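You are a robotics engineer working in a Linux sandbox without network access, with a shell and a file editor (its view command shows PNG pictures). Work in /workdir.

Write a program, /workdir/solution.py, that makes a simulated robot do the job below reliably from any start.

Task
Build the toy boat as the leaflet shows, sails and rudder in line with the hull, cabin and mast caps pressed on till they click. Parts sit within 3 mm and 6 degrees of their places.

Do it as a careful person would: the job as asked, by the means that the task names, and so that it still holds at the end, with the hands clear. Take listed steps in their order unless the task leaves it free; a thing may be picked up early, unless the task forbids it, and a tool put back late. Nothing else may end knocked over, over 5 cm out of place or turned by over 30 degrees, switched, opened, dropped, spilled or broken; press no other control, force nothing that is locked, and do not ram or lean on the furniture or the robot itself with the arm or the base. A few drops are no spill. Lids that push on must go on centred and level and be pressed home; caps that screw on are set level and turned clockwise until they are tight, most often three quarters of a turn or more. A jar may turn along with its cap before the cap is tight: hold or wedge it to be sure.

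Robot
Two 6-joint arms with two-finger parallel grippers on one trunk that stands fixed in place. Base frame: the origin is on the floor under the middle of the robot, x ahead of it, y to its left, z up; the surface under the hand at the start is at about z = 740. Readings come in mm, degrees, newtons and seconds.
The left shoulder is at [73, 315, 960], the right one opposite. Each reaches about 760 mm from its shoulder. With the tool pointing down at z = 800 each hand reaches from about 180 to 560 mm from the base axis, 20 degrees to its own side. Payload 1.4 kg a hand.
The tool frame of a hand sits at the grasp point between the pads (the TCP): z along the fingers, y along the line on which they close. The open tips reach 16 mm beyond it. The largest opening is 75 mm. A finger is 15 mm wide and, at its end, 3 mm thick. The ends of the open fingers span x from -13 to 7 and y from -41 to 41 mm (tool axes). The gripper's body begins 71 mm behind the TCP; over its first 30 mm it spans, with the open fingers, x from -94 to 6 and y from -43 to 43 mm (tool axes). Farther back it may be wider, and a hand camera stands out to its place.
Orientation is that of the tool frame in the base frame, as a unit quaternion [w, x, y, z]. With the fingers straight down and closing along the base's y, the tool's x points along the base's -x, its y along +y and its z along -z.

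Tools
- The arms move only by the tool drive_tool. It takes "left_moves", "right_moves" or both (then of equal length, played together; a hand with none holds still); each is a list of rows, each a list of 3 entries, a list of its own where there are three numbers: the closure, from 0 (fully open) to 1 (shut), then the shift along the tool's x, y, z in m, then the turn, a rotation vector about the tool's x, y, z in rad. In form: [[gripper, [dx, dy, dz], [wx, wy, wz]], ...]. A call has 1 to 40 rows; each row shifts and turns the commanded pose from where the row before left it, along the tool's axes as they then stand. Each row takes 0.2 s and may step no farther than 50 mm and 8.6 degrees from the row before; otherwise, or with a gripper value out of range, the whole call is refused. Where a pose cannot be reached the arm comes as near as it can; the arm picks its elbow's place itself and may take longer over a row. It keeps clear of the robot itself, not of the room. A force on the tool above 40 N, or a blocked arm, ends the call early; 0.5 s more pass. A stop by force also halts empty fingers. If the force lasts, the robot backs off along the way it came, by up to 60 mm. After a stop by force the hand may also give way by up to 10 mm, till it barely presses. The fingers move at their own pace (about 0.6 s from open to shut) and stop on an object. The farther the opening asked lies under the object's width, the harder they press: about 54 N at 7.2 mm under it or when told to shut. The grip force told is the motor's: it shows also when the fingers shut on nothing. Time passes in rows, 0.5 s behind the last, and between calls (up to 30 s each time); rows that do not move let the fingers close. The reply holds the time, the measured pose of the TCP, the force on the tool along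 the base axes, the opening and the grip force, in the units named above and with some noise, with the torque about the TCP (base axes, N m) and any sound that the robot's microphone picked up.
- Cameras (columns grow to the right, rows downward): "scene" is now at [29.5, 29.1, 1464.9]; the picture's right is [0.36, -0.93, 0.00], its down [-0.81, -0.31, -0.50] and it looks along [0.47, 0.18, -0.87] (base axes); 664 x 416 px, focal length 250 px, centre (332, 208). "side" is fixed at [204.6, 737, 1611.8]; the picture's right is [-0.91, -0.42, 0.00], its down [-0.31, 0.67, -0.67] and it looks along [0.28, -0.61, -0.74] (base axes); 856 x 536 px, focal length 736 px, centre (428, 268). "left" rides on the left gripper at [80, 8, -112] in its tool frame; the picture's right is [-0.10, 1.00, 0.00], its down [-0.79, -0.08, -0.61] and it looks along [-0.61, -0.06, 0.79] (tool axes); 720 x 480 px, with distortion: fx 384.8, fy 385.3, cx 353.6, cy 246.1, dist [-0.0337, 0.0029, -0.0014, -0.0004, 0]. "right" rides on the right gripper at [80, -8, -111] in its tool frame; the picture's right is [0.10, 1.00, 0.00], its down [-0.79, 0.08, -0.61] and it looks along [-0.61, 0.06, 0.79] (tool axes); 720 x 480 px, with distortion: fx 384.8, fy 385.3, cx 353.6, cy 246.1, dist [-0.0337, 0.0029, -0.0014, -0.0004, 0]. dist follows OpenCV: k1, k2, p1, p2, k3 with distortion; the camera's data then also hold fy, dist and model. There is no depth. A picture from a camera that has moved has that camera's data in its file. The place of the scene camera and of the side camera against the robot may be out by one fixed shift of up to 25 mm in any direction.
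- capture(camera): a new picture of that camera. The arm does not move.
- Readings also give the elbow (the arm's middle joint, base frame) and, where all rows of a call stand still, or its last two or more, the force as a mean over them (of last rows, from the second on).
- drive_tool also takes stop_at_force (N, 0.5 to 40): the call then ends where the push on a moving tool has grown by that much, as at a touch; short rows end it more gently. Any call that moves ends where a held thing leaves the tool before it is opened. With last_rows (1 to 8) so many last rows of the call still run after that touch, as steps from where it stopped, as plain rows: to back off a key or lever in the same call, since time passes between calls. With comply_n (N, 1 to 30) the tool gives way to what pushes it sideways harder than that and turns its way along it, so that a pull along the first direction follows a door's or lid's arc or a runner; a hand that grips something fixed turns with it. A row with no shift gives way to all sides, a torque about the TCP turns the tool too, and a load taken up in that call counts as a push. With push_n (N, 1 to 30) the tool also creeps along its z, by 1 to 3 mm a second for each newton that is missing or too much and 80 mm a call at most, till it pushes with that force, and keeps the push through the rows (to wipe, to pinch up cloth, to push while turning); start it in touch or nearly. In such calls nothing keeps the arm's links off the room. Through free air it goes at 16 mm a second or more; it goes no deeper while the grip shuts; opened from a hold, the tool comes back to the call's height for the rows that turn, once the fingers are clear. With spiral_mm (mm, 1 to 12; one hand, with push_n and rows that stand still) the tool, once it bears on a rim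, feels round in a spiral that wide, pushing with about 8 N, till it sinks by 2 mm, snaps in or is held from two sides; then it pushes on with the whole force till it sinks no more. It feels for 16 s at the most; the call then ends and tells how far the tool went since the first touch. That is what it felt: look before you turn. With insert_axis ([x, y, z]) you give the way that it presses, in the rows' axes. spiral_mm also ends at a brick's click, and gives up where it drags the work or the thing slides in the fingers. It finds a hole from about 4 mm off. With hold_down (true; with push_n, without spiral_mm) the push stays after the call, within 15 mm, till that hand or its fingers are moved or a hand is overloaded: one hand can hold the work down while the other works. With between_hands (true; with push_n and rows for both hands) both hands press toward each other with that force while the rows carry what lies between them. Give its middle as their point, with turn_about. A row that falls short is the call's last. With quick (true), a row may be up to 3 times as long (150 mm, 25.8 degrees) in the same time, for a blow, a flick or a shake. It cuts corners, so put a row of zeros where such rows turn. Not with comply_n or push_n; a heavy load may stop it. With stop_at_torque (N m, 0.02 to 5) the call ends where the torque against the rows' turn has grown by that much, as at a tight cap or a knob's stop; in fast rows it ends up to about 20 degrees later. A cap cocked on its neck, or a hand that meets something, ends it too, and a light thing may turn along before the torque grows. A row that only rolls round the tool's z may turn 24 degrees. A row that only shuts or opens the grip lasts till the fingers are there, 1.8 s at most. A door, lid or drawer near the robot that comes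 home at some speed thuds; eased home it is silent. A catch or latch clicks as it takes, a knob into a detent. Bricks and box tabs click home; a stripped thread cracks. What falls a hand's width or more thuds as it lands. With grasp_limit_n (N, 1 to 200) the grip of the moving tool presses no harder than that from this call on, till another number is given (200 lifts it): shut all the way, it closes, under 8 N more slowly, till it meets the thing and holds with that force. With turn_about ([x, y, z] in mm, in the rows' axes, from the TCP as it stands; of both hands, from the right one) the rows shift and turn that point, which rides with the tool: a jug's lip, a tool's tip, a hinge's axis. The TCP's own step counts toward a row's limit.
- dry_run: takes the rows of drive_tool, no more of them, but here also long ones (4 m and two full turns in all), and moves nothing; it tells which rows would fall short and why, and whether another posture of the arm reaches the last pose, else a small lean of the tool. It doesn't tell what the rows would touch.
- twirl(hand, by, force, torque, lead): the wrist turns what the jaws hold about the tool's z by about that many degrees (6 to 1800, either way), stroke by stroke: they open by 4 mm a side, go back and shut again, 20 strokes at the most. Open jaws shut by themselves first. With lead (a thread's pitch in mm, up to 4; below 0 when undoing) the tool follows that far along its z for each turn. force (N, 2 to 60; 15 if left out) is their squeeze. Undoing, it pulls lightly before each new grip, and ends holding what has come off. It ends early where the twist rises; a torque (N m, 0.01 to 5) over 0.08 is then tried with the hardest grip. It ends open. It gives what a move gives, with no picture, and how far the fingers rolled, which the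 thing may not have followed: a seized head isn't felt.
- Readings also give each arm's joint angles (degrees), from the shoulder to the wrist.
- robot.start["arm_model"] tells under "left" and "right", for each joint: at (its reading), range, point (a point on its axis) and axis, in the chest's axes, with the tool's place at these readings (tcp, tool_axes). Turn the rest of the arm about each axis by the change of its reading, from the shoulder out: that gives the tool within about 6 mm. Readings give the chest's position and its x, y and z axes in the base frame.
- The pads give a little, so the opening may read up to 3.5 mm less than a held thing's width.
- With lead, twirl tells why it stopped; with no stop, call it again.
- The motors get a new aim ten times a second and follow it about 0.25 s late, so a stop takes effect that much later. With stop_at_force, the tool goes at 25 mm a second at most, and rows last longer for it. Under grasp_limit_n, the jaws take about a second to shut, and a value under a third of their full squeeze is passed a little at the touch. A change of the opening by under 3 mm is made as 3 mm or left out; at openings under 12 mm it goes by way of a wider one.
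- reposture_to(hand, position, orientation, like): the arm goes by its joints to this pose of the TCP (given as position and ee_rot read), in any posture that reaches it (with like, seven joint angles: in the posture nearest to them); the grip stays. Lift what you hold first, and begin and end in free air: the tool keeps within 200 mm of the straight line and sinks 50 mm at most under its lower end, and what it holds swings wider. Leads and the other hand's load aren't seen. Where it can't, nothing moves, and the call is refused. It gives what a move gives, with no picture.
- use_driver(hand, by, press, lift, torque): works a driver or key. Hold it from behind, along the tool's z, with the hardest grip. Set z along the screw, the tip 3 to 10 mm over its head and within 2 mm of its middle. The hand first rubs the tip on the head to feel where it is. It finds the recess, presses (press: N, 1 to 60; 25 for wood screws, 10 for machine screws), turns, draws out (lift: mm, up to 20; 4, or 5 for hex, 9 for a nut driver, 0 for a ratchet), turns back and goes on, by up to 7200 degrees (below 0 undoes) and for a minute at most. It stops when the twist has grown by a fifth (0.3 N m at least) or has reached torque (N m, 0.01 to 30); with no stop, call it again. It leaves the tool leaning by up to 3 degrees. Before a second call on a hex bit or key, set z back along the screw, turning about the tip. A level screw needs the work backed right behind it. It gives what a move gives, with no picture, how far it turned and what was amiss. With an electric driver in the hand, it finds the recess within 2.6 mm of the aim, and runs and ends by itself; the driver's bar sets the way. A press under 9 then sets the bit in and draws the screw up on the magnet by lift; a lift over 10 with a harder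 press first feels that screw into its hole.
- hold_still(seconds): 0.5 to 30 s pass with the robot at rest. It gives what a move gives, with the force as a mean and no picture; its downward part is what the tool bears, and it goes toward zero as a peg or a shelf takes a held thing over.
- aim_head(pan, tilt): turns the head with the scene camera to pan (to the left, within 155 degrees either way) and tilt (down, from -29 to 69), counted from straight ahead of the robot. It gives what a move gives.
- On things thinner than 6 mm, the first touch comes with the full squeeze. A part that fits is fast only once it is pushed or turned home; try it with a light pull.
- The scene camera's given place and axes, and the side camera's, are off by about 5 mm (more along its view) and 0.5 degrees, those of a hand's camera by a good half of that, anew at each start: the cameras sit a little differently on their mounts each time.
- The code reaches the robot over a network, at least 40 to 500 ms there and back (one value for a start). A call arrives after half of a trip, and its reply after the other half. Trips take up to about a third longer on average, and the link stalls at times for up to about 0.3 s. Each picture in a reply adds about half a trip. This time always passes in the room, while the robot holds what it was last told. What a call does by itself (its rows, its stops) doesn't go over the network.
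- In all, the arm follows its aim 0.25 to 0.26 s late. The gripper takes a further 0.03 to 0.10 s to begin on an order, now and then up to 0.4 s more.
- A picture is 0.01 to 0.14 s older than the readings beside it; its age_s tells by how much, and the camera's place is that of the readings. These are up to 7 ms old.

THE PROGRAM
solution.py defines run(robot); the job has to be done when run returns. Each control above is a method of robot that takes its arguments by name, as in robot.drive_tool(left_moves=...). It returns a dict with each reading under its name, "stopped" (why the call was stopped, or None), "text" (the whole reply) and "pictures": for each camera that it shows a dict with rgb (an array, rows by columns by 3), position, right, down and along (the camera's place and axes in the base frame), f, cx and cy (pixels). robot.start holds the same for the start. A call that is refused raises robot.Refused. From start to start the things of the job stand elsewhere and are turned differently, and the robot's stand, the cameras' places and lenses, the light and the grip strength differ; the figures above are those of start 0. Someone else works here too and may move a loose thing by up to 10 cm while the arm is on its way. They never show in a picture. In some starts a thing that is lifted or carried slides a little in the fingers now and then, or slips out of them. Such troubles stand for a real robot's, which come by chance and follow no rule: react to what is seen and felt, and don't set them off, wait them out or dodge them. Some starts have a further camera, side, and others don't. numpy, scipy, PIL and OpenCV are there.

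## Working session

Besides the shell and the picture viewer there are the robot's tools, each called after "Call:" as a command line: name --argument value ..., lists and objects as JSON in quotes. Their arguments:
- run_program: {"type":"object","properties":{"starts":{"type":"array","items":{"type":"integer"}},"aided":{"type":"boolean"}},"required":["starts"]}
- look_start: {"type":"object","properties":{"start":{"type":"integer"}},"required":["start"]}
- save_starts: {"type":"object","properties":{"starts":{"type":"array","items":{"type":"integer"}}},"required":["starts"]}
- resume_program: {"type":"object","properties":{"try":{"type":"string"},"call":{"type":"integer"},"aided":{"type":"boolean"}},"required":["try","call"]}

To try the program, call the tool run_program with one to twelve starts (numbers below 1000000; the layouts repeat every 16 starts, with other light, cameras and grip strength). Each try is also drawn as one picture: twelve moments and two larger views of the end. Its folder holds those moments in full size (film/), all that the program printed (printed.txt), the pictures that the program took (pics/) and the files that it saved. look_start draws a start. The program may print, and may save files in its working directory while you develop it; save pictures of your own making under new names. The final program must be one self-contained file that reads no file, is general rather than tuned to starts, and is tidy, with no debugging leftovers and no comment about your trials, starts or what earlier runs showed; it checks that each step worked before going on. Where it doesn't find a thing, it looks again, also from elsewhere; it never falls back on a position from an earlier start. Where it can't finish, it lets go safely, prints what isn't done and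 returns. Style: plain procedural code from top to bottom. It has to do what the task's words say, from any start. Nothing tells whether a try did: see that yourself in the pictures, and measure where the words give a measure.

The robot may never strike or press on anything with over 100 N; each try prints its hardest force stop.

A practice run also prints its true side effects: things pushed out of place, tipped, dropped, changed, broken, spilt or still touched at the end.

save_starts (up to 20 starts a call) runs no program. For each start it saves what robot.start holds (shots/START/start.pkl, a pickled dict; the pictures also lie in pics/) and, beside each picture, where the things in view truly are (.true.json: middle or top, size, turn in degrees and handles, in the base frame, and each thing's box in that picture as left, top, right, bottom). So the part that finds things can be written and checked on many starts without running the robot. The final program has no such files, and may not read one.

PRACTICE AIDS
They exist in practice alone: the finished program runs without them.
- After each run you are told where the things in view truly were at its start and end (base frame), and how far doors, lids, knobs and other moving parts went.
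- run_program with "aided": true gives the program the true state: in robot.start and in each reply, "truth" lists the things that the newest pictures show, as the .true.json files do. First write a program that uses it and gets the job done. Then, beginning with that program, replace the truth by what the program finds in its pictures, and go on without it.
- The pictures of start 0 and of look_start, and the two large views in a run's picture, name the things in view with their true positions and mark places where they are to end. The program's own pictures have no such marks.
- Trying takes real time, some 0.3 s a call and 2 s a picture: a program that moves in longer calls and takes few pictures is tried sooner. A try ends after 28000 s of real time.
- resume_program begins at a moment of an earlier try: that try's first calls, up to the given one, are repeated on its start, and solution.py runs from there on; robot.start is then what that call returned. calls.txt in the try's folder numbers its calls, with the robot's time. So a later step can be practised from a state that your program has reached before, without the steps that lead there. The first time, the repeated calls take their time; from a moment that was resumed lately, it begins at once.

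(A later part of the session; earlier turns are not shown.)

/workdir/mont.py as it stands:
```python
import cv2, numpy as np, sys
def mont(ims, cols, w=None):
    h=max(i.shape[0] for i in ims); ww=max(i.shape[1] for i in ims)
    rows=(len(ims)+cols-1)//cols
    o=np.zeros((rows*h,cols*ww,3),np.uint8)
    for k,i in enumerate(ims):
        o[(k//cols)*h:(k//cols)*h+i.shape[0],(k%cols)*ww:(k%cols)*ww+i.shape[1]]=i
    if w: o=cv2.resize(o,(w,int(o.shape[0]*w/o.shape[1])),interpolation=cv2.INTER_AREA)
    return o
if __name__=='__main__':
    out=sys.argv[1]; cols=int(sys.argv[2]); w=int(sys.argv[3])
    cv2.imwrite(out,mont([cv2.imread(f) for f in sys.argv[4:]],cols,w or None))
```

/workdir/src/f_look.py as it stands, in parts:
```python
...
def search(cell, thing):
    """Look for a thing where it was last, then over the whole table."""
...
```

```bash
cd /workdir && cat src/h_job.py; cat mk.sh build.sh lg.sh l.sh sub.py; cat src/x_log.py src/x_run.py
```

```text
# ---------------------------------------------------------------- the job


def make_cell(robot):
    """The robot and the things of the job, none of them found yet."""
    cell = Bag(robot=robot, arms=[make_arm(robot, "left", 1), make_arm(robot, "right", -1)], things=[], moved=0.0)
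    cell.room = frame(pose(), None, ROOM, "room")
    cell.head = Bag(balance=130.0, eye=loosen(frame(pose(), loosen(frame(pose()), 12, 0)), 3, 0.4))

    def thing(name, shape, period, holds, rests=((0, 0, 0),), home=None, lift=50, lead=0):
        t = frame(pose() if home is None else home, None if home is None else cell.block, shape, name)
        t.known, t.fast, t.period, t.holds, t.home, t.lift, t.lead = False, False, period, holds, home, lift, lead
        t.rests = [resting(t, turn) for turn in rests]
        cell.things.append(loosen(t, (0.5, 0.5, 0.3), (0.7, 0.7, 4 * bool(period))))
        return t

    standing, lying, overturned = (0, 0, 0), (0, 90, 0), (0, 180, 0)
    cell.hull = thing("hull", HULL, 360, [hold((AFT_X, 0, 53), 20, AROUND, [0])])
    cell.block = thing("rigging block", BLOCK, 360, [])
    cell.ballast = thing("ballast", BALLAST, 0, [hold((0, 0, 27.5), 23.6)], (standing, lying))
    by_walls = [hold((0, 0, 11), 43, (0, 180), (-12, 0, 12), spare=14),
                hold((0, 0, 11), 51.4, (90, 270), (-12, 0, 12), spare=12, cost=0.5)]
    cell.cabin = thing("cabin", CABIN, 180, by_walls, (standing, lying, (90, 0, 0), overturned))
    cell.ring = thing("life ring", RING, 0, [hold((0, 0, 8.8), 41.6)], (standing, lying))
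    cell.caps = [thing("mast cap", CAP, 0, [hold((0, 0, 12.5), 18)], (standing, lying, overturned)) for _ in range(2)]
    by_shaft = [hold((0, 0, 105), 9.7), hold((-3.2, 0, 105), 9.7, [0], [0], cost=3)]
    cell.masts = [thing("mast", MAST, 0, by_shaft, [lying], placed(x, -47.5, 12)) for x in (15, -45)]
    by_tube = [hold((0, 0, 94), 16.2, np.add.outer((0, 180), span(28, 14)).ravel(), [0], spare=7),
               hold((0, 0, 103.5), 16.2, (90, 270), [0], spare=5, cost=9)]
    cell.sails = [thing(paint + " sail", sail_shape(paint), 360, by_tube, [(90, -2.9, 2.9), (-90, -2.9, -2.9)],
                        twist((19.7, y, BLOCK_TOP, 0, -1.3, 0)), lift=55) for paint, y in (("red", 52.6), ("white", 2.7))]
    by_head = [hold((-5, 0, 9.5), 11.2, (0, 180), span(12, 12), spare=10),
               hold((-5, 0, 9.5), 11.2, (0, 180), (-24, 24), spare=24),
               hold((-30, 0, 12.5), 11.8, [180], span(21, 7), (-23, -18, -12, -6, 6, 12, 18, 23), spare=19, squeeze=25, cost=3)]
    by_ends = [hold((-5, 2.2 * sign, 10.3), 68, [-90 * sign], [0], cost=14) for sign in (1, -1)]
    cell.rudder = thing("rudder", RUDDER, 360, by_head + by_ends, [(90, 0, 0), (-90, 0, 0)],
                        placed(64.3, 52.6, BLOCK_TOP, 180), lead=20)
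    return cell


def make_step(part, seat, mouth, turns=AROUND, mast=None, guide=0, click=False, clear=50):
    """A part with its seat, the height over the seat at which it enters, and the turns with which it may be put in."""
    return Bag(part=part, seat=seat, mouth=mouth, turns=turns, mast=mast, guide=guide, click=click, clear=clear, jammed=False)


def leaflet(cell):
    """The steps, in the leaflet's order."""

    def at(x, z):
        return frame(placed(x, 0, z), cell.hull)

    rigs = list(zip((FORE_X, AFT_X), cell.masts, cell.sails, cell.caps))
    steps = [make_step(cell.ballast, at(WELL_X, DECK - 18), 18),
             make_step(cell.cabin, at(WELL_X, DECK), 5.5, (0, 180), click=True),
             make_step(cell.rudder, at(RUDDER_X, DECK), 20, span(24, 12)), make_step(cell.ring, at(BOLLARD_X, DECK), 18)]
    steps += [make_step(mast, at(x, DECK), 26, clear=65) for x, mast, _, _ in rigs]
    steps += [make_step(sail, at(x, SOCKET_TOP), 115, span(90, 15), mast, guide=9) for x, mast, sail, _ in rigs]
    return steps + [make_step(cap, at(x, DECK + 140.4), 9.6, mast=mast, click=True) for x, mast, _, cap in rigs]


def in_rack(cell, part):
    """The step that would put a part back on the rigging block."""
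    return make_step(part, frame(part.home, cell.block), part.lift - 20, span(12, 12) if part.period else AROUND, clear=65)


def berths(cell):
    """Poses on the table for both arms to work on the hull, with their costs: where it is, and the best for each heading."""
    left, right = cell.arms
    options = np.vstack([np.r_[cell.hull.T[:2, 3], yaw_of(cell.hull.T)],
                         grid(range(310, 500, 20), range(-80, 200, 20), range(-180, 180, 15))])
    T = pose(np.c_[options[:, :2], np.full(len(options), TABLE)], rot(options[:, 2:] * UP))
    points = apply(T, [(x, 0, 0) for x in (FORE_X, AFT_X, BOLLARD_X)])
    to_left, to_right = (np.linalg.norm(points - arm.stand[:3, 3] * (1, 1, 0) - TABLE * UP, axis=-1) for arm in cell.arms)
    cost = ((np.maximum(to_left[:, :2] - 400, 0) / 45) ** 2 + (np.maximum(330 - to_left[:, :2], 0) / 40) ** 2).sum(1)
    cost += ((np.maximum(to_right - 470, 0) / 80) ** 2).sum(1)
    cost += (wrap(options[:, 2] + 70) / 60) ** 2 + np.r_[0, 1.5 + (wrap(options[1:, 2] - options[0, 2]) / 130) ** 2]
    rim = apply(T, np.vstack([HULL[0].v[:16], grid(range(-180, 130, 20), (-35, 0, 35), [DECK])]) - (0, 0, 30))
    loose = [t for t in cell.things if t.parent is None and t not in (cell.hull, cell.block)]
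    gap = gaps(rim, 0, [cell.block] + loose)
    cost += np.where((rim[..., 0].min(1) > 225) & (gap[:, 0] > 45), 0, np.inf) + (gap[:, 0] < 54)
    cost += (2.5 * (gap[:, 1:-1] < 30) + 0.7 * (gap[:, 1:-1] < 54)).sum(1)
    order = np.r_[0, 1 + np.argsort(cost[1:].reshape(-1, 24), 0)[:25].T.ravel() * 24 + np.repeat(np.arange(24), 25)]
    T, cost, rudder = T[order], cost[order], np.full(len(order), 30.0 * (cell.rudder.parent is not cell.hull))
    for arm, way in ((a, w) for a in cell.arms for w in cell.rudder.holds if rudder.any()):
        grips, _, taking = takes(cell, arm, cell.rudder, way)
        for grip, price in zip(grips[np.isfinite(taking)], taking[np.isfinite(taking)]):
            rudder = np.minimum(rudder, price + strain(arm, T @ placed(RUDDER_X, 0, DECK) @ grip, 45, 0, None))
    best = np.r_[0, 1 + (cost + rudder)[1:].reshape(24, 25).argmin(1) + 25 * np.arange(24)]
    return T[best], (cost + rudder)[best]


def free_spots(cell, thing, keep_off):
    """Poses on the table, clear of all things and of these further bodies, with a cost for each."""
    spots, radius = grid(range(290, 520, 35), range(-520, 520, 35), [TABLE]), size_of(thing)
    bodies = [b for b in obstacles(cell) if b is not thing] + list(keep_off)
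    gap = gaps(spots[:, None] + np.clip(radius, 25, 70) * grid([-1, 0, 1], [-1, 0, 1], [0]) + 15 * UP, 0, bodies)[:, :-1].min(1)
    cost = np.min([np.abs(np.linalg.norm(spots[:, :2] - arm.stand[:2, 3], axis=1) - 360) for arm in cell.arms], 0) / 60
    cost += np.linalg.norm(spots[:, :2] - world(thing)[:2, 3], axis=1) / 150
    order = [i for i in np.argsort(cost) if gap[i] > 50][:6]
    seats, costs = [], []
    for i, rest, yaw in ((i, r, y) for i in order for r in thing.rests if r[2, 2] > -0.5 for y in AROUND[::2]):
        seat = placed(*spots[i], yaw) @ rest
        arm = min(cell.arms, key=lambda a: np.linalg.norm(spots[i] - a.stand[:3, 3]))
        if upright(rest) or seat[:2, 2] @ unit(spots[i, :2] - arm.stand[:2, 3]) > 0.8:
            seats.append(seat)
            costs.append(cost[i] + 20 * (not upright(rest)))
    return np.array(seats), np.array(costs)


def put_aside(cell, part, keep_off=()):
    """Put a part back on the rigging block or stand it on a free spot; failing that, lay it there with its top away."""
    plan = part.home is not None and plan_step(cell, in_rack(cell, part))
    if plan:
        insert(cell, in_rack(cell, part), plan)
    else:
        shift(cell, part, plan_move(cell, part, *free_spots(cell, part, keep_off), part.lift))


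def find_lost(cell, things):
    for thing in things:
        if not thing.known:
            search(cell, thing)


def moor(cell):
    """Bring the hull, in one move or more, to where both arms can work on it, and move parts that lie there."""
    loose = [cell.cabin, cell.ring, cell.ballast] + cell.caps
    find_lost(cell, [cell.block, cell.hull] + loose)
    for _ in range(3):
        if not any(arm.held for arm in cell.arms):
            T, cost = berths(cell)
            plan = plan_move(cell, cell.hull, T[1:], cost[1:], cell.hull.lift)
            stay = cost[0] <= cost[1:].min() + cell.moved or plan is None or cost[0] < plan.cost
            cell.berth = frame(T[0] if stay else plan.seat, None, HULL)
            note("berth", cell.berth.T[:2, 3], yaw_of(cell.berth.T), cost[0], cost[1:].min(), plan and plan.cost, stay)
            if stay:
                return
        for part in sorted(loose, key=lambda t: t.parent is None):
            in_way = gaps(apply(world(part), skin(part.shape, 10))[None], 0, [cell.berth])[0, 0] < 28
            if root_of(part) is not cell.hull and (part.parent or in_way):
                put_aside(cell, part, [cell.berth])
        shift(cell, cell.hull, plan_move(cell, cell.hull, cell.berth.T[None], 0, cell.hull.lift))
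        cell.moved = 2.0


def sits(cell, step, arms=()):
    """Whether a part is seen in its seat: by these arms from where they are, or else from other sides."""
    part, base = step.part, step.mast or step.seat.parent
    T = inv(world(base)) @ world(step.seat)
    if step.mast:
        T = placed(0, 0, T[2, 3], yaw_of(T))
        stir(step.mast, 0.1, (1.2, 1.2, 0))
    unsettle(cell, root_of(base), 2 if step.click else 0.6)
    if arms and seen_on(cell, arms, part, base, [T @ spun(yaw_of(inv(world(step.seat)) @ world(part)))]):
        return True
    heights = np.array([0, 0.5, 1]) * step.mouth if step.click else np.zeros(1)
    poses = [raised(T, height) @ spun(yaw) for height in heights for yaw in (range(0, 360, 6) if part.period == 360 else [0])]
    for arm in look_round(cell, apply(world(step.seat), (0, 0, max(s.v[:, 2].max() for s in part.shape) - 5))):
        unsettle(cell, root_of(base), 3)
        if seen_on(cell, [arm], part, base, poses):
            return True
    return False


def find_part(cell, step):
    """Find a part that was lost: in its seat or its rack if it was last over one of them, or else on the table."""
    part = step.part
    if np.linalg.norm((world(step.seat) - part.T)[:2, 3]) < 25 and sits(cell, step):
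        return
    if part.home is not None and np.linalg.norm((world(cell.block) @ part.home - part.T)[:2, 3]) < 25:
        if seen_in_rack(cell, part) if part in cell.masts else sits(cell, in_rack(cell, part)):
            return
    search(cell, part)


def fit_part(cell, step):
    """Do one step of the leaflet, or what is left of it, and see that the part sits as it should."""
    part, arms = step.part, ()
    find_lost(cell, [cell.hull, cell.block])
    for any_step in cell.steps:
        if not any_step.part.known:
            find_part(cell, any_step)
    if root_of(part) is not cell.hull:
        plan = plan_step(cell, step)
        if step.jammed and part.home is None:
            plan, step.jammed = None, False
        if plan is None and part.parent is not cell.block:
            put_aside(cell, part)
        if plan is None and apart(cell.hull.T, cell.berth.T) > 30:
            moor(cell)
        arms = insert(cell, step, plan or plan_step(cell, step))
    for tried in range(5):
        if not sits(cell, step, arms):
            lose(part)
            raise Trouble(f"the {part.name} is not in its seat")
        off = misfit(part, step.seat)
        note("result", part.name, off.aside, off.height, off.tilt, off.turn, part.fast)
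        down = off.height < 2.2 if part.fast or not step.click else tried and off.height < 0.7
        if down and (abs(off.turn) < 2.5 or part.period != 360):
            part.fast = True
            return
        arms = adjust(cell, step, off)
    raise Trouble(f"the {part.name} does not sit right")


def review(cell):
    """Look the whole boat over, and do again what has come undone."""
    find_lost(cell, [cell.hull])
    spot = world(cell.hull)[:3, 3] + 100 * UP
    arms = [arm for arm in cell.arms if go_look(cell, arm, spot, distances=(330, 400, 470), heading=bearing(arm, spot))]
    unsettle(cell, cell.hull, 5)
    lines = look(cell, arms, [cell.hull])
    for step in cell.steps:
        note("review", step.part.name, support(lines, [step.part]), misfit(step.part, step.seat).turn)
        if not step.part.fast or belied(lines, step.part) or abs(misfit(step.part, step.seat).turn) > 3:
            persist(cell, fit_part, step)


def persist(cell, task, *details, tries=9):
    """Try a task till it works, backing off after each trouble."""
    for tried in range(tries):
        try:
            if tried:
                back_off(cell)
            return task(cell, *details)
        except (Trouble, cell.robot.Refused) as trouble:
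            note("TROUBLE", str(trouble), cell)
            reason = str(trouble)
    raise Trouble(reason)


def empty_hands(cell):
    """Set down what a hand still holds: in a proper place, or else on what lies below it."""
    for arm in cell.arms:
        try:
            if arm.held:
                back_off(cell)
                put_aside(cell, arm.held)
        except Trouble:
            if arm.held:
                slide(cell, arm, raised(world(arm.tool), TABLE - world(arm.tool)[2, 3]), pace=5, stop_at_force=14)
                let_go(cell, arm, None, 60)


def park(cell):
    for arm in cell.arms:
        travel(cell, arm, PARKED)


def run(robot):
    cell = make_cell(robot)
    cell.steps = leaflet(cell)
    tasks = [("finding the parts", survey), ("setting the hull ready", moor)]
    tasks += [(f"fitting the {step.part.name}", fit_part, step) for step in cell.steps]
    tasks += [("looking the boat over", review), ("drawing the hands back", park)]
    for done, (_, *task) in enumerate(tasks):
        try:
            persist(cell, *task)
        except Trouble as trouble:
            print(f"Stopped: {trouble}. Not done: {', '.join(name for name, *_ in tasks[done:])}.")
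            break
    else:
        print("The boat is built.")
        return
    for task in (empty_hands, park):
        try:
            persist(cell, task, tries=2)
        except Trouble as trouble:
            print(f"Also: {trouble}.")
#!/bin/bash
# mk.sh [state-file] [upto] [runner]
cd /workdir; echo "RESUME='${1:+$(realpath $1)}'; UPTO=${2:-99}" > /tmp/cfg.py; ./build.sh /tmp/cfg.py src/x_log.py ${3:-src/x_run.py}
#!/bin/bash
# build.sh [extra files]: solution.py from the sources, with dev files behind
cd /workdir; : > solution.py
for f in src/[a-h]_*.py "$@"; do cat $f >> solution.py; printf '\n\n' >> solution.py; done
python - <<'P'
s=open('/workdir/solution.py').read().rstrip()+'\n'; open('/workdir/solution.py','w').write(s); compile(s,'solution.py','exec')
P
#!/bin/bash
# lg.sh RUN [from-pattern] [to-pattern]
d=$(ls -d /workdir/runs/$1* | tail -1)
sed -n "/${2:-.}/,/${3:-@@@}/p" $d/log.txt | sed 's/: the force on the tool changed.*//; s/  */ /g' | cut -c1-${W:-200}
#!/bin/bash
./lg.sh "$@" | grep -v 'look v' | grep -v '\] seek' | grep -v 'in hand' | grep -v 'review' | cut -c1-${C:-120}
def sub(f,a,b,n=1):
    f='/workdir/src/'+[x for x in __import__('os').listdir('/workdir/src') if x.startswith(f)][0]
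    s=open(f).read(); assert a in s,(f,a); open(f,'w').write(s.replace(a,b) if n==0 else s.replace(a,b,n))
def between(f,a,b,new):
    f='/workdir/src/'+[x for x in __import__('os').listdir('/workdir/src') if x.startswith(f)][0]
    s=open(f).read(); i=s.index(a); j=s.index(b,i+1) if b else len(s); open(f,'w').write(s[:i]+new+s[j:])
import pickle, time, os, sys
np.set_printoptions(precision=1,suppress=True,linewidth=200)
LOG=open('log.txt','w'); T0=time.time(); COUNT=[0,0]; CELL=[None]
def P(*a): print(f'[{COUNT[1]} {time.time()-T0:.0f}]',*a,file=LOG,flush=True)
def draw(v,lines,s=1):
    im=np.ascontiguousarray(np.clip(v.rgb[:,:,::-1]*125,0,255).astype(np.uint8))
    im=cv2.resize(im,None,fx=2,fy=2,interpolation=cv2.INTER_CUBIC)
    for o in lines:
        if o.view is not v: continue
        for k,q in enumerate(project(v,apply(world(o.body),o.point))):
            good=abs(o.miss[k])<1.2 and o.sure[k]>.12
            cv2.circle(im,tuple(np.round(((q+.5)*2-.5)*16).astype(int)),20,(0,255,0) if good else (255,0,255),-1,cv2.LINE_AA,4)
    return im[::-1,::-1] if v.rgb.shape[1]==720 else im
def note(kind,*a):
    if kind=='look':
        views,lines,bodies=a; COUNT[0]+=1; txt=[]
        for i,v in enumerate(views):
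            cv2.imwrite(f'v{COUNT[0]:03d}_{i}.jpg',draw(v,lines))
            mine=[o for o in lines if o.view is v]
            txt.append(' '.join('%s %d/%.2f'%(b.name.replace(' ','_'),*support(mine,[b])) for b in bodies if any(o.body is b for o in mine)))
        P(f'look v{COUNT[0]:03d}',' || '.join(txt))
    elif kind=='seek':
        t,score,good,share,v,lines=a
        if share>.5: P('seek',t.name,'%.2f %d %.2f'%(score,good,share),t.T[:3,3],round(yaw_of(t.T)))
    elif kind=='travel':
        arm,goal,way,reply=a
        if reply['stopped'] or np.abs(goal-arm.q).max()>2.5: P('travel',arm.name,len(way),goal,arm.q-goal,reply['stopped'])
    elif kind=='in hand':
        thing,arm,mm=a
        if mm>1: P('in hand',apply(NIP@thing.T,arm.way.nip),np.round(np.degrees(np.arctan2(*-thing.T[[0,2],2])),1),np.round(np.degrees(np.arcsin(thing.T[1,2])),1))
    elif kind=='TROUBLE':
        P('TROUBLE',a[0]); print('TROUBLE',COUNT[1],a[0]); save_state(a[1],'trouble')
    else: P(kind,*[np.round(x,1) if isinstance(x,(float,np.floating)) else x for x in a])
class Spy:
    def __init__(s,robot): s.robot=robot; s.start=robot.start; s.Refused=robot.Refused; s.truth={}
    def __getattr__(s,name):
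        f=getattr(s.robot,name)
        def call(**k):
            r=f(**k); COUNT[1]+=1
            for t in r.get('truth',[]):
                c=np.array(t['centre']); old=s.truth.setdefault(t['name'],[])
                if t['name'] not in ('leaflet',) and all(np.linalg.norm(c-o)>(12 if t['name']!='mast' else 6) for o in old):
                    if len(old) and not any(a.held and a.held.name.split()[-1] in t['name'] for a in CELL[0].arms): P('  truth',t['name'],c,t['yaw'],t['tilt'])
                    old.append(c)
            extra=[l for l in r.get('text','').split('\n') if not l.startswith(('left_','right_','left joints','right joints','chest','head','time_s','stops so far','every row')) and l.strip()]
            if extra and name!='capture': P('  says',' / '.join(extra)[:330])
            return r
        return call
def save_state(cell,tag):
    robot=cell.robot; cell.robot=None
    pickle.dump((plain(cell),),open(f'state_{COUNT[1]:04d}_{tag}.pkl','wb')); cell.robot=robot; P('== state',tag)
def plain(cell):
    seen={}; out=[]
    def enc(x):
        if isinstance(x,Bag):
            if id(x) not in seen:
                seen[id(x)]=len(out); d={}; out.append(d); d.update({k:enc(v) for k,v in x.__dict__.items()})
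            return ('@bag',seen[id(x)])
        if isinstance(x,list): return [enc(v) for v in x]
        if isinstance(x,tuple): return tuple(enc(v) for v in x)
        return x
    return enc([cell,BELIEF]),out,COUNT[1]
def load_state(path,robot):
    root,out,n=pickle.load(open(path,'rb'))[0]; bags=[Bag() for _ in out]
    def dec(x):
        if isinstance(x,tuple) and len(x)==2 and isinstance(x[0],str) and x[0]=='@bag': return bags[x[1]]
        if isinstance(x,list): return [dec(v) for v in x]
        if isinstance(x,tuple): return tuple(dec(v) for v in x)
        return x
    for b,d in zip(bags,out): b.__dict__.update({k:dec(v) for k,v in d.items()})
    cell,belief=dec(root); BELIEF.__dict__.update(belief.__dict__); cell.robot=robot; COUNT[1]=n
    return cell
def report(cell):
    for t in cell.things: T=world(t); P('  ',t.name,t.known,T[:3,3],round(yaw_of(T),1),round(tilt_of(T),1),doubt(t))
    for a in cell.arms: P('  ',a.name,untwist(inv(a.stand)@a.base.T),np.array([rotvec(f.T)@x for f,x in zip(a.slacks,a.axes)]),untwist(inv(a.mount)@a.eye.T),doubt(a.tool,cell.hull))
def run(robot):
    robot=Spy(robot)
    if RESUME: new=make_cell(Bag(start=pickle.load(open('/workdir/shots/0/start.pkl','rb')))); nsteps=leaflet(new)
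    cell=load_state(RESUME,robot) if RESUME else make_cell(robot)
    if RESUME:
        for a,b in zip(cell.things,new.things): a.holds,a.rests,a.shape,a.lift=b.holds,b.rests,b.shape,b.lift; a.__dict__.setdefault('fast',root_of(a) is cell.hull)
        for k,v in new.__dict__.items(): cell.__dict__.setdefault(k,v)
        for a,b in zip(cell.steps,nsteps): a.__dict__.update({k:v for k,v in b.__dict__.items() if k not in('part','seat','mast','fast')}); a.seat.T=b.seat.T
        for a in cell.arms:
            if a.held: a.way=min(a.held.holds,key=lambda w:np.linalg.norm(w.nip-a.way.nip)+abs(w.width-a.way.width))
    CELL[0]=cell
    if not RESUME:
        cell.steps=leaflet(cell); cell.stage=0
    else:
        back_off(cell)
    steps=cell.steps
    tasks=[('survey',survey),('moor',moor)]+[(st.part.name.split()[-1],fit_part,st) for st in steps]+[('review',review),('park',park)]
    try:
        while cell.stage-2<UPTO and cell.stage<len(tasks):
            name,*task=tasks[cell.stage]; persist(cell,*task); cell.stage+=1; save_state(cell,name)
        print('DONE',cell.stage,COUNT[1])
    except Trouble as t:
        print('FAILED',name,t); P('FAILED',name,t)
        for task in (empty_hands,park): persist(cell,task,tries=2)
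    finally: report(cell)
```

```bash
cd /workdir && ls runs | tail -15; ls runs/034_start219 | grep state; ./l.sh 034_start219 | sed -n '/state_\|state/,$p' | tail -90
```

```text
031_start107
032_start105
033_start105
034_start208
034_start210
034_start211
034_start212
034_start214
034_start216
034_start217
034_start219
034_start220
034_start221
034_start222
034_start223
state_0034_survey.pkl
state_0055_moor.pkl
state_0089_ballast.pkl
state_0094_trouble.pkl
state_0204_cabin.pkl
state_0243_rudder.pkl
state_0282_ring.pkl
state_0296_trouble.pkl
state_0324_trouble.pkl
state_0353_trouble.pkl
state_0380_trouble.pkl
state_0408_trouble.pkl
state_0436_trouble.pkl
state_0463_trouble.pkl
state_0489_trouble.pkl
state_0517_trouble.pkl
[198 302] pressed [-0. 0.1 0. 1. 0.5 -0. ] [-1.1 -0.1 -1.1] [-0.3 -0.1 -0.2] 0.1 [-0.7 -2.3 4.6] None
[199 303] pressed [-0. 0.1 0. 0.6 0.3 -0. ] [-1.5 0.4 -0.8] [-0.4 -0.2 -0.2] 0.4 [ 0.7 -3.3 4.9] None
[200 304] pressed [-0. 0. 0. 0.4 0.2 -0. ] [-1.3 0.5 -0.3] [-0.4 -0.2 -0.2] 0.9 [-1.1 -1.7 -1.7] None
[204 309] seen on cabin hull 244.0 0.98
[204 309] result cabin [-0.1 -0.1] 0.1 0.4 -0.3 True
[204 309] == state cabin
[204 309] plan rudder left 7.4 [ 0. 0. 180.] -90.0 [-30. 0. 12.5]
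[213 318] at grip rudder [ 0.6 2.7 -2.5 -0.3 0.4 -0. ]
[214 320] gripped 11.5 11.8
[224 341] off [1.7 1.6] 23.1 1.0 -0.2 False [0.4 0.3 0.5]
[228 345] off [1.7 1.5] 3.6 0.4 0.1 False [0.3 0.3 0.4]
[232 350] off [-0.3 -0.1] 4.4 0.1 0.2 False [0.3 0.3 0.4]
[235 355] off [-0.3 -0.8] -5.0 0.0 0.3 False [0.3 0.3 0.4]
[239 360] off [ 0. -0.4] -19.5 0.2 -0.0 False [0.3 0.3 0.4]
[243 365] seen on rudder hull 144.0 0.92
[243 365] result rudder [-0.3 -0.7] 0.4 1.4 -0.1 False
[243 365] == state rudder
[243 365] plan life ring left 2.9 [ 0. -20. 0.] -45.0 [0. 0. 8.8]
[253 376] at grip life ring [ 0.4 -0.2 1.5 0. 0.2 -0. ]
[254 377] gripped 38.8 41.6
[263 393] off [-4.2 2. ] 23.7 1.6 0.0 False [0.6 0.3 0.4]
[267 399] off [ 1.6 -1.9] 5.6 0.4 0.0 False [0.5 0.2 0.4]
[271 407] off [ 0.4 -0.4] 5.1 0.1 0.0 False [0.4 0.2 0.3]
[274 412] off [-0.3 -0.5] -6.8 0.1 0.0 False [0.4 0.2 0.4]
[278 418] off [ 0.8 -0.3] -18.4 0.1 0.0 False [0.5 0.2 0.4]
[282 424] seen on life ring hull 114.0 0.96
[282 424] result life ring [1.2 0.3] 0.3 0.6 0.0 False
[282 424] == state ring
[282 424] plan mast left 0.6 [ 0. -28. 0.] -45.0 [ 0. 0. 105.]
[291 435] at grip mast [-1.2 0.3 -1.5 -0.3 -0.1 -0.1]
[292 436] gripped 8.8 9.7
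[296 443] says stopped in row 13 (left hand): the held thing left the tool; the commanded pose is now the measured one
[296 443] TROUBLE the mast slipped from the fingers
[296 443] == state trouble
[311 459] at grip mast [ 0.2 -0.5 -0.7 0.2 -0.2 0.1]
[312 460] gripped 8.5 9.7
[320 470] down [402.7 322.6 743.2] 89.2
[321 471] truth mast [470. 290. 745.] -120.0 90
[324 474] TROUBLE the mast is out of reach
[324 474] == state trouble
[340 489] at grip mast [ 0.7 0.3 -1.8 -0.1 0.1 0.2]
[341 490] gripped 8.5 9.7
[349 498] down [398.7 359.2 744.1] 90.1
[353 501] TROUBLE the mast is out of reach
[353 501] == state trouble
[369 516] at grip mast [-0.2 -0.1 2.3 0.2 0. 0.2]
[370 516] gripped 8.5 9.7
[376 523] down [400.3 358. 744.7] 90.1
[380 526] TROUBLE the mast is out of reach
[380 526] == state trouble
[395 539] at grip mast [ 0.2 1.4 -1.2 0.1 -0.3 -0. ]
[396 540] gripped 8.5 9.7
[404 548] down [400.1 357.3 744. ] 90.1
[408 551] TROUBLE the mast is out of reach
[408 551] == state trouble
[423 563] at grip mast [ 0. -0.4 0.1 0.2 0.3 0.2]
[424 564] gripped 8.5 9.7
[432 572] down [400.1 358.5 744.1] 90.2
[436 575] TROUBLE the mast is out of reach
[436 575] == state trouble
[451 588] at grip mast [ 1.2 -0.5 -0.6 0.3 0.2 -0. ]
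[452 588] gripped 8.5 9.7
[459 596] down [400.5 358. 744.5] 90.0
[463 599] TROUBLE the mast is out of reach
[463 599] == state trouble
[478 612] at grip mast [ 0.1 -0.3 -0.2 0. 0. -0. ]
[479 612] gripped 8.5 9.7
[485 619] down [401.3 357.7 744.2] 90.0
[489 622] TROUBLE the mast is out of reach
[489 622] == state trouble
[504 635] at grip mast [-0.9 -0.1 1.6 0.1 0. 0.2]
[505 636] gripped 8.5 9.7
[513 645] down [399.4 357. 744.5] 90.3
[517 647] TROUBLE the mast is out of reach
[517 647] == state trouble
[517 647] FAILED mast the mast is out of reach
[519 649] hull True [307.8 38.3 740. ] -89.9 0.1 [1.4 1.6 0.2 0.1 0.1 0.3]
[519 649] rigging block True [472.7 559. 740. ] -57.2 0.1 [1.7 1.8 0.2 0.1 0.1 0.4]
[519 649] ballast True [307.4 17.8 761.8] -74.9 0.4 [1.6 1.6 0.6 0.9 1.1 0.3]
[519 649] cabin True [307.8 18.3 780.2] 90.0 0.3 [1.4 1.7 0.2 0.2 0.1 0.3]
[519 649] life ring True [307.9 119.1 780.3] -44.6 0.6 [1.6 1.2 0.4 0.8 0.9 0.3]
[519 649] mast cap True [501.2 157.1 740. ] -0.2 0.0 [1.8 1.5 0.2 0.1 0.1 7.9]
[519 649] mast cap True [430.7 -41.8 740. ] 0.1 0.0 [2.2 1.6 0.2 0.1 0.1 7.8]
[519 649] mast False [400.2 357.2 745.7] -29.9 90.5 [2.4 1.3 1.8 0.3 1.6 2.1]
[519 649] mast True [408.5 570.9 752. ] -57.2 0.6 [1.6 2. 0.3 0.4 0.2 0.4]
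[519 649] red sail True [527.4 570.6 778.1] -58.0 1.2 [1.9 1.8 0.3 0.3 0.2 1.8]
[519 649] white sail True [485.5 543.8 778.1] -56.3 1.1 [1.7 1.8 0.3 0.3 0.2 0.7]
[519 649] rudder True [306.8 175.6 780.5] -88.5 1.7 [1.4 1.4 0.3 0.6 0.4 0.5]
[519 649] left [-3.3 -5.1 2. -0. -0.6 0.1] [-0.2 0.5 0.4 -1.2 -0.5 -0.8] [-0.2 1.4 -1.4 0.3 0.2 0.2] [1.5 1.7 1.1 0.2 0.
[519 649] right [-2.2 -3.9 1.6 0.1 -1.1 0.2] [ 0.4 0.8 0.7 -1.3 1.9 -1.5] [-0.2 -2.2 -1.5 -0. -0. 0.1] [2.1 2. 2.2 0.4 0
```

```bash
cd /workdir && cat dev.py t_lie.py st.py show.py rp.py
```

```text
import sys,pickle,glob,json,time
for f in sorted(glob.glob('/workdir/src/[a-h]_*.py')): exec(compile(open(f).read(),f,'exec'))
from mont import mont
np.set_printoptions(precision=2,suppress=True,linewidth=170)
def draw(v,lines,s=2,box=None,flip=False):
    im=cv2.resize(np.clip(v.rgb[:,:,::-1]*125,0,255).astype(np.uint8),None,fx=s,fy=s,interpolation=cv2.INTER_CUBIC); allp=[]
    for o in lines:
        if o.view is not v: continue
        px=project(v,apply(world(o.body),o.point)); allp.append(px)
        for k,q in enumerate(px):
            good=hasattr(o,'miss') and abs(o.miss[k])<1.2 and o.sure[k]>.12
            cv2.circle(im,tuple(np.round(((q+.5)*s-.5)*16).astype(int)),16,(0,255,0) if good else (255,0,255),-1,cv2.LINE_AA,4)
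    if box is None and allp:
        a=np.vstack(allp); box=np.r_[np.maximum(a.min(0)-15,0),a.max(0)+15].astype(int)
    if box is not None: im=im[int(box[1]*s):int(box[3]*s),int(box[0]*s):int(box[2]*s)]
    return im[::-1,::-1].copy() if flip else im
def tile(ims,cols,w,h):
    o=[]
    for i in ims:
        k=min(w/i.shape[1],h/i.shape[0]); o.append(cv2.resize(i,None,fx=k,fy=k,interpolation=cv2.INTER_AREA if k<1 else cv2.INTER_LINEAR))
    return mont(o,cols)
NAMES={'boat hull':'hull','rigging block':'rigging block','ballast weight':'ballast','life ring':'life ring','boat cabin':'cabin','mast cap':'mast cap'}
def things(s):
    seen={}
    for f in glob.glob(f'/workdir/shots/{s}/pics/*.true.json'):
        for t in json.load(open(f))['things']: seen[(t['name'],tuple(t['centre']))]=t
    return list(seen.values())
def fresh(): BELIEF.frames=[]; BELIEF.cover=np.zeros((0,0))
def shot(s):
    fresh(); d=pickle.load(open(f'/workdir/shots/{s}/start.pkl','rb'))
    return make_cell(Bag(start=d,capture=lambda camera:d))
def true_cell(s):
    cell=shot(s); todo=list(cell.things)
    for t in things(s):
        m=[x for x in todo if x.name==NAMES.get(t['name'])]
        if m: on_table(m[0],placed(*t['centre'][:2],740,t['yaw']),1,1); todo.remove(m[0])
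    for t in cell.things: t.known=True
    return cell
def note(*a): pass
def state(path):
    g={}; src=open('/workdir/src/x_log.py').read(); exec(src[src.index('def load_state'):src.index('def report')].replace('COUNT[1]=n',''),globals()); return load_state(path,None)
def handview(cell,arm,im):
    return Bag(rgb=np.zeros((480,720,3)),fx=384.8,fy=385.3,cx=353.6,cy=246.1,dist=np.array([-0.0337,0.0029,-0.0014,-0.0004,0]),eye=arm.eye)
def wire(im,v,body,col=(0,255,255),shape=None):
    for s in shape or body.shape:
        px=project(v,apply(world(body),s.v)); px=np.array([1439,959])-((px+.5)*2-.5)
        for a,b in s.edges[:,:2]: cv2.line(im,tuple(px[a].astype(int)),tuple(px[b].astype(int)),col,1,cv2.LINE_AA)
def restate(path):
    fresh(); new=make_cell(Bag(start=pickle.load(open('/workdir/shots/0/start.pkl','rb')))); nsteps=leaflet(new); cell=state(glob.glob(path)[0])
    for a,b in zip(cell.things,new.things): a.holds,a.rests,a.shape,a.lift=b.holds,b.rests,b.shape,b.lift
    for a,b in zip(cell.steps,nsteps): a.__dict__.update({k:v for k,v in b.__dict__.items() if k not in('part','seat','mast','fast')})
    for a in cell.arms:
        if a.held: a.way=min(a.held.holds,key=lambda w:np.linalg.norm(w.nip-a.way.nip)+abs(w.width-a.way.width))
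    return cell
from dev import *
run=sys.argv[1]
sts=sorted(f for f in glob.glob(f'runs/{run}/state_*') if 'trouble' not in f)
for k in map(int,sys.argv[2:]):
    cell=restate(sts[k+1]); step=cell.steps[k]; part=step.part
    for r,rest in enumerate(part.rests):
        if upright(rest): continue
        print(part.name,r,'hull',cell.hull.T[:2,3].round(),round(yaw_of(cell.hull.T))); t0=time.time()
        for x,y in ((300,-300),(420,-300),(520,-200),(500,0),(300,380)):
            out=''
            for yaw in range(0,360,30):
                on_table(part,placed(x,y,740,yaw)@rest@pose(-middle(part)*0),1,1)
                p=plan_step(cell,step)
                pick=min(takes(cell,a,part,w)[2].min() for a in cell.arms for w in part.holds)
                out+='%5s'%(('%s%.0f'%(p.arm.name[0],p.cost)) if p else '.' if np.isfinite(pick) else 'X')
            print('  ',(x,y),out)
        print('  t',round((time.time()-t0)/60,2))
import sys,glob,re
for d in sorted(sum([glob.glob(f'/workdir/runs/{a}*') for a in sys.argv[1:]],[])):
    out=[];n=s=0; tr=[]
    try: L=open(d+'/log.txt').read().split('\n')
    except FileNotFoundError: continue
    for l in L:
        if '] off ' in l: n+=1; s+=' True ' in l
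        if '] adjust ' in l: out.append('adj')
        if 'TROUBLE' in l: tr.append(l.split()[0][1:]+' '+l.split('TROUBLE ')[1].replace('the ',''))
        if '== state' in l and 'trouble' not in l:
            if n: out.append(f'{l.split()[-1]} {n}/{s}')
            n=s=0
    last=[l for l in L if l.startswith('[')][-1].split()
    print(d.split('/')[-1],last[0][1:],last[1][:-1]+'s','|',' '.join(out)); 
    if tr: print('     ',' ; '.join(tr)[:400])
import sys,cv2,numpy as np
# show.py run cols name[:x0,y0,x1,y1] ...
from mont import mont
import glob
d=sorted(glob.glob('/workdir/runs/'+sys.argv[1]+'*'))[-1]; cols=int(sys.argv[2]); ims=[]
W=1560//cols
for a in sys.argv[3:]:
    n,*b=a.split(':'); im=cv2.imread(f'{d}/{n}.jpg') if n[0]=='v' else cv2.imread(glob.glob(f'{d}/{n}*')[0])
    if b: x0,y0,x1,y1=map(int,b[0].split(',')); im=im[y0:y1,x0:x1]
    k=min(W/im.shape[1],W*.75/im.shape[0]); im=cv2.resize(im,None,fx=k,fy=k,interpolation=cv2.INTER_AREA if k<1 else cv2.INTER_CUBIC)
    cv2.putText(im,n,(5,18),0,.6,(0,255,255),2); ims.append(im)
cv2.imwrite('/workdir/view/a.png',mont(ims,cols))
from dev import *
from PIL import Image
def pic(run,name):
    f=glob.glob(f'/workdir/runs/{run}*/pics/{name}.json')[0]; d=json.load(open(f)); d['rgb']=np.array(Image.open(f[:-5]+'.png').convert('RGB')); return d
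def feed(cell,run,names):
    views=[]
    for n in names:
        arm=cell.arms['right' in n]; p=pic(run,n); before=arm.reading
        cell.robot=Bag(capture=lambda camera:{'pictures':{camera:p}})
        v=snap(cell,arm); shake(arm,apart(before,arm.reading)); views.append(v)
    return views
def opening(arm,o):
    arm.opening=o
    for f,s in zip(arm.fingers,(1,-1)): f.T=pose((0,s*o/2,0))
```

```bash
cd /workdir && ls runs/034_start222 | grep state; W=220 ./lg.sh 034_start222 | awk '/^\[399 /,/^\[470 /' | head -70
```

```text
state_0034_survey.pkl
state_0073_moor.pkl
state_0073_trouble.pkl
state_0104_trouble.pkl
state_0138_trouble.pkl
state_0197_ballast.pkl
state_0248_cabin.pkl
state_0286_rudder.pkl
state_0323_ring.pkl
state_0361_mast.pkl
state_0399_mast.pkl
state_0424_trouble.pkl
state_0443_trouble.pkl
[399 577] look v083 hull 222/0.95 cabin 134/0.99 life_ring 20/1.00 mast 110/0.96 mast 107/0.92 || hull 175/0.91 cabin 71/0.90 life_ring 14/0.82 mast 150/0.96 mast 104/0.99 rudder 19/0.95
[399 577] seen on mast hull 211.0 0.95
[399 577] result mast [-0.1 0. ] -0.7 0.2 0.0 False
[399 577] == state mast
[399 577] plan red sail left 3.1 [ 6.8 -27.4 27.4] -105.1 [ 0. 0. 94.]
[404 583] look v084 rigging_block 62/1.00 red_sail 117/0.85 white_sail 80/0.99
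[406 585] look v085 rigging_block 101/1.00 red_sail 144/0.87 white_sail 91/0.82
[409 586] at grip red sail [-0.7 0.7 -0.2 0.1 -0.6 -0.1]
[410 587] gripped 14.4 16.2
[412 590] look v086 red_sail 50/0.28
[412 591] look v087 red_sail 121/0.59
[412 591] in hand [13.5 0.4 1. ] 20.0 1.2
[415 597] look v088 red_sail 143/0.60 mast 13/0.93
[415 597] in hand [15.3 0.7 -0.4] 23.1 0.9
[415 597] off [17. 25.5] -27.1 3.2 0.5 False [1.1 1. 1.5]
[418 608] look v089 red_sail 92/0.48 hull 34/0.89 mast 23/0.46
[418 608] look v090 red_sail 109/0.60 hull 36/0.92 mast 46/0.46
[418 608] off [12. 12.3] -74.0 3.5 0.5 False [2.1 1.1 1.4]
[421 622] look v091 red_sail 39/0.28 hull 77/0.92 mast 62/0.70
[421 623] look v092 red_sail 84/0.65 hull 82/0.80 mast 59/0.54
[421 623] off [17. 14.] -110.6 12.5 0.4 True [2.3 1.6 1.7]
[422 628] truth mast [287. -58. 856.] 142.0 3
[423 630] says stopped in row 4 (left hand)
[424 631] look v093 red_sail 44/0.29 hull 9/0.08 cabin 0/0.00 mast 15/0.31
[424 635] TROUBLE the hull is not where it was
[424 635] == state trouble
[429 660] seek hull 0.41 377 0.95 [322.9 6.9 740. ] -123
[433 674] seek hull 0.50 530 0.92 [324.8 6.7 740. ] -123
[433 674] plan red sail left 1.4 [ 1.6 -0.3 27.8] -108.7 [ 0. 0. 94.]
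[434 676] look v094 red_sail 76/0.44
[434 676] look v095 red_sail 78/0.45
[434 676] in hand [ 0.7 -0.6 21.7] -0.1 1.9
[436 680] truth rigging block [476. 392. 777.] -97.0 0
[436 680] travel left 2 [ 10.2 31.4 68.6 78.4 91.1 -75.8] [ 0.2 -0.3 0.9 -0.2 -2.7 1. ] None
[443 691] look v096 red_sail 103/0.69 rigging_block 0/0.00 white_sail 0/0.00 || red_sail 63/0.50 rigging_block 2/0.01 white_sail 14/0.15
[443 693] seek rigging block 0.77 127 0.94 [478. 403.7 740. ] -95
[443 693] seek rigging block 0.72 112 0.82 [478.2 403.8 740. ] 85
[443 693] TROUBLE the rigging block has been moved
[443 693] == state trouble
[443 693] TROUBLE the red sail is out of reach
[443 693] == state trouble
[443 693] TROUBLE the red sail is out of reach
[443 693] == state trouble
[443 693] TROUBLE the red sail is out of reach
[443 693] == state trouble
[443 693] TROUBLE the red sail is out of reach
[443 693] == state trouble
[443 693] TROUBLE the red sail is out of reach
[443 693] == state trouble
[443 693] TROUBLE the red sail is out of reach
[443 693] == state trouble
[443 693] TROUBLE the red sail is out of reach
[443 693] == state trouble
[443 693] FAILED sail the red sail is out of reach
[444 701] says stopped in row 17 (left hand)
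[445 702] truth red sail [513. 241. 746.] 175.0 90
[450 708] hull True [324.8 6.7 740. ] -122.5 0.0 [2. 2. 0.2 0.1 0.1 0.4]
[450 708] rigging block True [478. 403.7 740. ] -94.6 0.0 [3.7 3.7 0.2 0.1 0.1 0.5]
[450 708] ballast True [314. -9.5 761.5] 42.6 0.4 [2.1 2. 0.5 1. 1.1 0.4]
[450 708] cabin True [313.9 -10.3 780.3] 57.7 0.2 [2. 2. 0.2 0.1 0.1 0.4]
[450 708] life ring True [368.8 76.8 780. ] 57.7 0.1 [2. 2.2 0.3 0.6 0.6 0.4]
[450 708] mast cap True [ 561.8 -278.8 740. ] 0.1 0.0 [2.4 2.5 0.2 0.1 0.1 7.9]
[450 708] mast cap True [ 506.8 -410.3 740. ] -0.8 0.0 [3.3 2.2 0.2 0.1 0.1 7.2]
[450 708] mast True [284.6 -56.8 779.4] -62.7 0.2 [2. 2. 0.4 0.5 2.1 0.4]
[450 708] mast True [343.7 36.2 779.3] -47.9 0.2 [2.1 2. 0.5 0.2 0.6 0.4]
[450 708] red sail True [454.6 281.2 764.8] -108.4 2.0 [8.5 4.6 3.5 2.1 4. 0.8]
[450 708] white sail True [479. 383.6 778.3] -94.9 1.2 [3.7 3.6 0.3 0.2 0.2 1.6]
[450 708] rudder True [398.9 122.2 780.7] -121.4 2.7 [2. 2.4 0.3 0.4 0.3 0.6]
[450 708] left [-2.2 10.7 -0.5 0.4 -0.4 0.1] [-0.3 0.2 -0.2 0.4 -2.1 4.8] [-3.5 -1.1 -0.6 0.2 0. -0. ] [1.9 2.3 1.5 0.2 0.2 0.3]
[450 708] right [-6. 4.8 0.8 -0.3 -0.5 0. ] [ 0. 0.3 -0. -0.5 0.1 -2. ] [-0.2 1. -0.7 0.1 -0.1 -0.2] [2.3 2.3 1.9 0.3 0.3 0.3]
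```

```bash
cd /workdir && for r in runs/0[23]*; do grep -H 'in hand' $r/log.txt 2>/dev/null; done | python -c "
import sys,re
for l in sys.stdin:
    m=re.search(r'in hand \[(.*)\] (\S+) (\S+)',l)
    if not m: continue
    v=[float(x) for x in m.group(1).split()]
    if max(abs(v[0]),abs(v[2]))>5: print(l.strip()[5:])
" | awk -F: '{if(c[$1]++<3) print}' | head -70
```

```text
022_start26/log.txt:[102 167] in hand [-5.4 -0.1  1.8] 52.3 -0.1
028_start105/log.txt:[628 1054] in hand [ 1.2  0.2 -6.3] 46.7 -0.3
028_start105/log.txt:[633 1066] in hand [ 2.1  0.1 -7.7] 47.6 -0.4
028_start105/log.txt:[801 1279] in hand [ 2.3  0.1 -8.1] 48.2 -0.5
028_start98/log.txt:[29 135] in hand [-6.5  0.4  2.6] 45.1 -0.6
028_start98/log.txt:[31 147] in hand [-11.9   0.5 -20. ] 48.3 -0.9
032_start105/log.txt:[465 480] in hand [  9.2  -0.  -10.3] 66.1 0.2
032_start105/log.txt:[633 748] in hand [ 8.1 -0.2 -9.3] 71.9 0.6
032_start105/log.txt:[642 760] in hand [ 8.1 -0.2 -9.5] 72.3 0.6
034_start210/log.txt:[45 124] in hand [-10.7  -0.1   9.1] 45.1 1.0
034_start210/log.txt:[48 135] in hand [-11.3  -0.    7.6] 45.5 2.5
034_start211/log.txt:[540 927] in hand [ 3.2 -0.1 -5.4] 23.5 0.0
034_start220/log.txt:[211 383] in hand [8.8 0.5 2.1] 29.1 -5.7
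034_start220/log.txt:[218 403] in hand [11.2  0.4  6.5] 19.8 -4.0
034_start222/log.txt:[412 591] in hand [13.5  0.4  1. ] 20.0 1.2
034_start222/log.txt:[415 597] in hand [15.3  0.7 -0.4] 23.1 0.9
034_start222/log.txt:[434 676] in hand [ 0.7 -0.6 21.7] -0.1 1.9
```

```bash
cd /workdir && python show.py 034_start222 2 v086_0 v087_0 v088_0 v095_0; grep -n "" runs/034_start222/calls.txt | sed -n '405,416p' | cut -c1-250
```

```text
405:405 541.6 s drive_tool
406:406 541.7 s capture
407:407 542.8 s drive_tool
408:408 543.6 s drive_tool
409:409 544.6 s drive_tool
410:410 545.7 s drive_tool
411:411 547.7 s drive_tool
412:412 547.8 s capture
413:413 548.5 s dry_run
414:414 552.3 s drive_tool
415:415 552.5 s capture
416:416 554.0 s drive_tool
```

View /workdir/view/a.png

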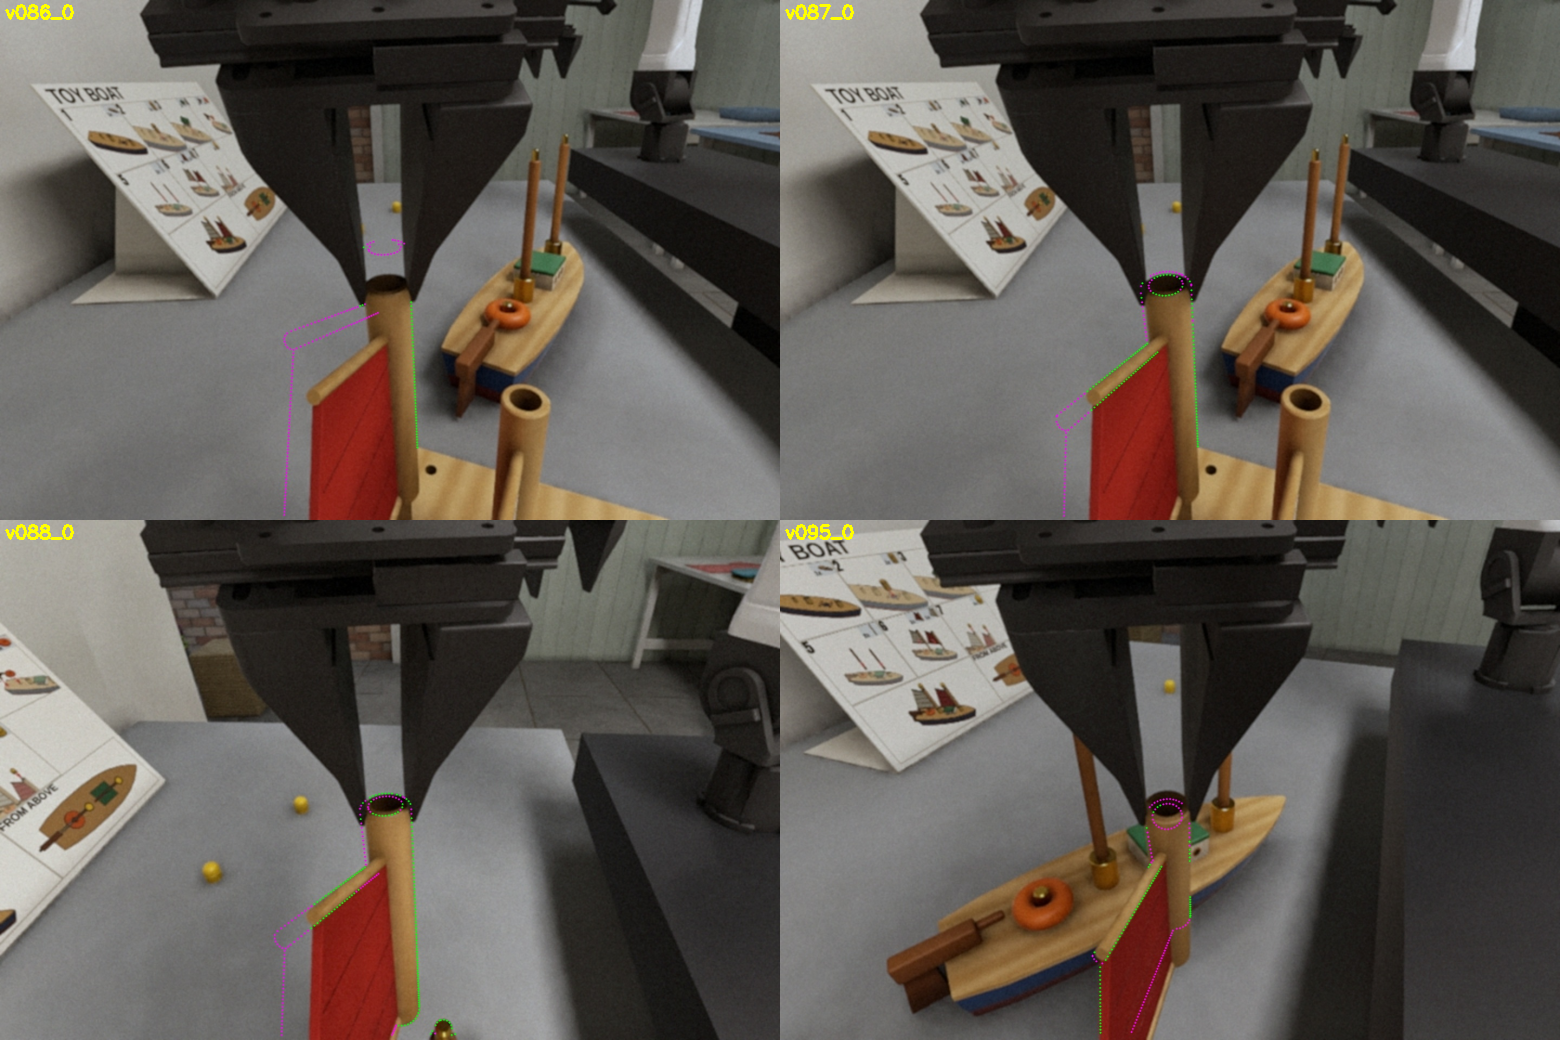

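```bash
cd /workdir && ls runs/034_start222/pics | grep png | tail -22 | tr '\n' ' '; grep -c capture runs/034_start222/calls.txt; awk '$1<=412 && /capture/' runs/034_start222/calls.txt | wc -l; ls runs/034_start222/pics | tail -5; cat runs/034_start222/pics/$(ls runs/034_start222/pics | grep 'json' | tail -1) | head -c 1500
```

```text
426_left.png 427_right.png 430_left.png 431_right.png 433_left.png 434_right.png 437_left.png 438_right.png 441_left.png 442_right.png 448_left.png 450_left.png 456_left.png 459_left.png 462_left.png 465_left.png 468_left.png 474_left.png 478_left.png 479_left.png 488_left.png 489_right.png 135
126
479_left.png
488_left.json
488_left.png
489_right.json
489_right.png
{"position": [457.8, -102.1, 930.2], "right": [-0.9988, -0.0354, -0.032], "down": [-0.0334, 0.0403, 0.9986], "along": [-0.034, 0.9986, -0.0415], "f": 384.8, "cx": 353.6, "cy": 246.1, "fy": 385.3, "dist": [-0.0337, 0.0029, -0.0014, -0.0004, 0], "model": "radial", "age_s": 0.085}
```

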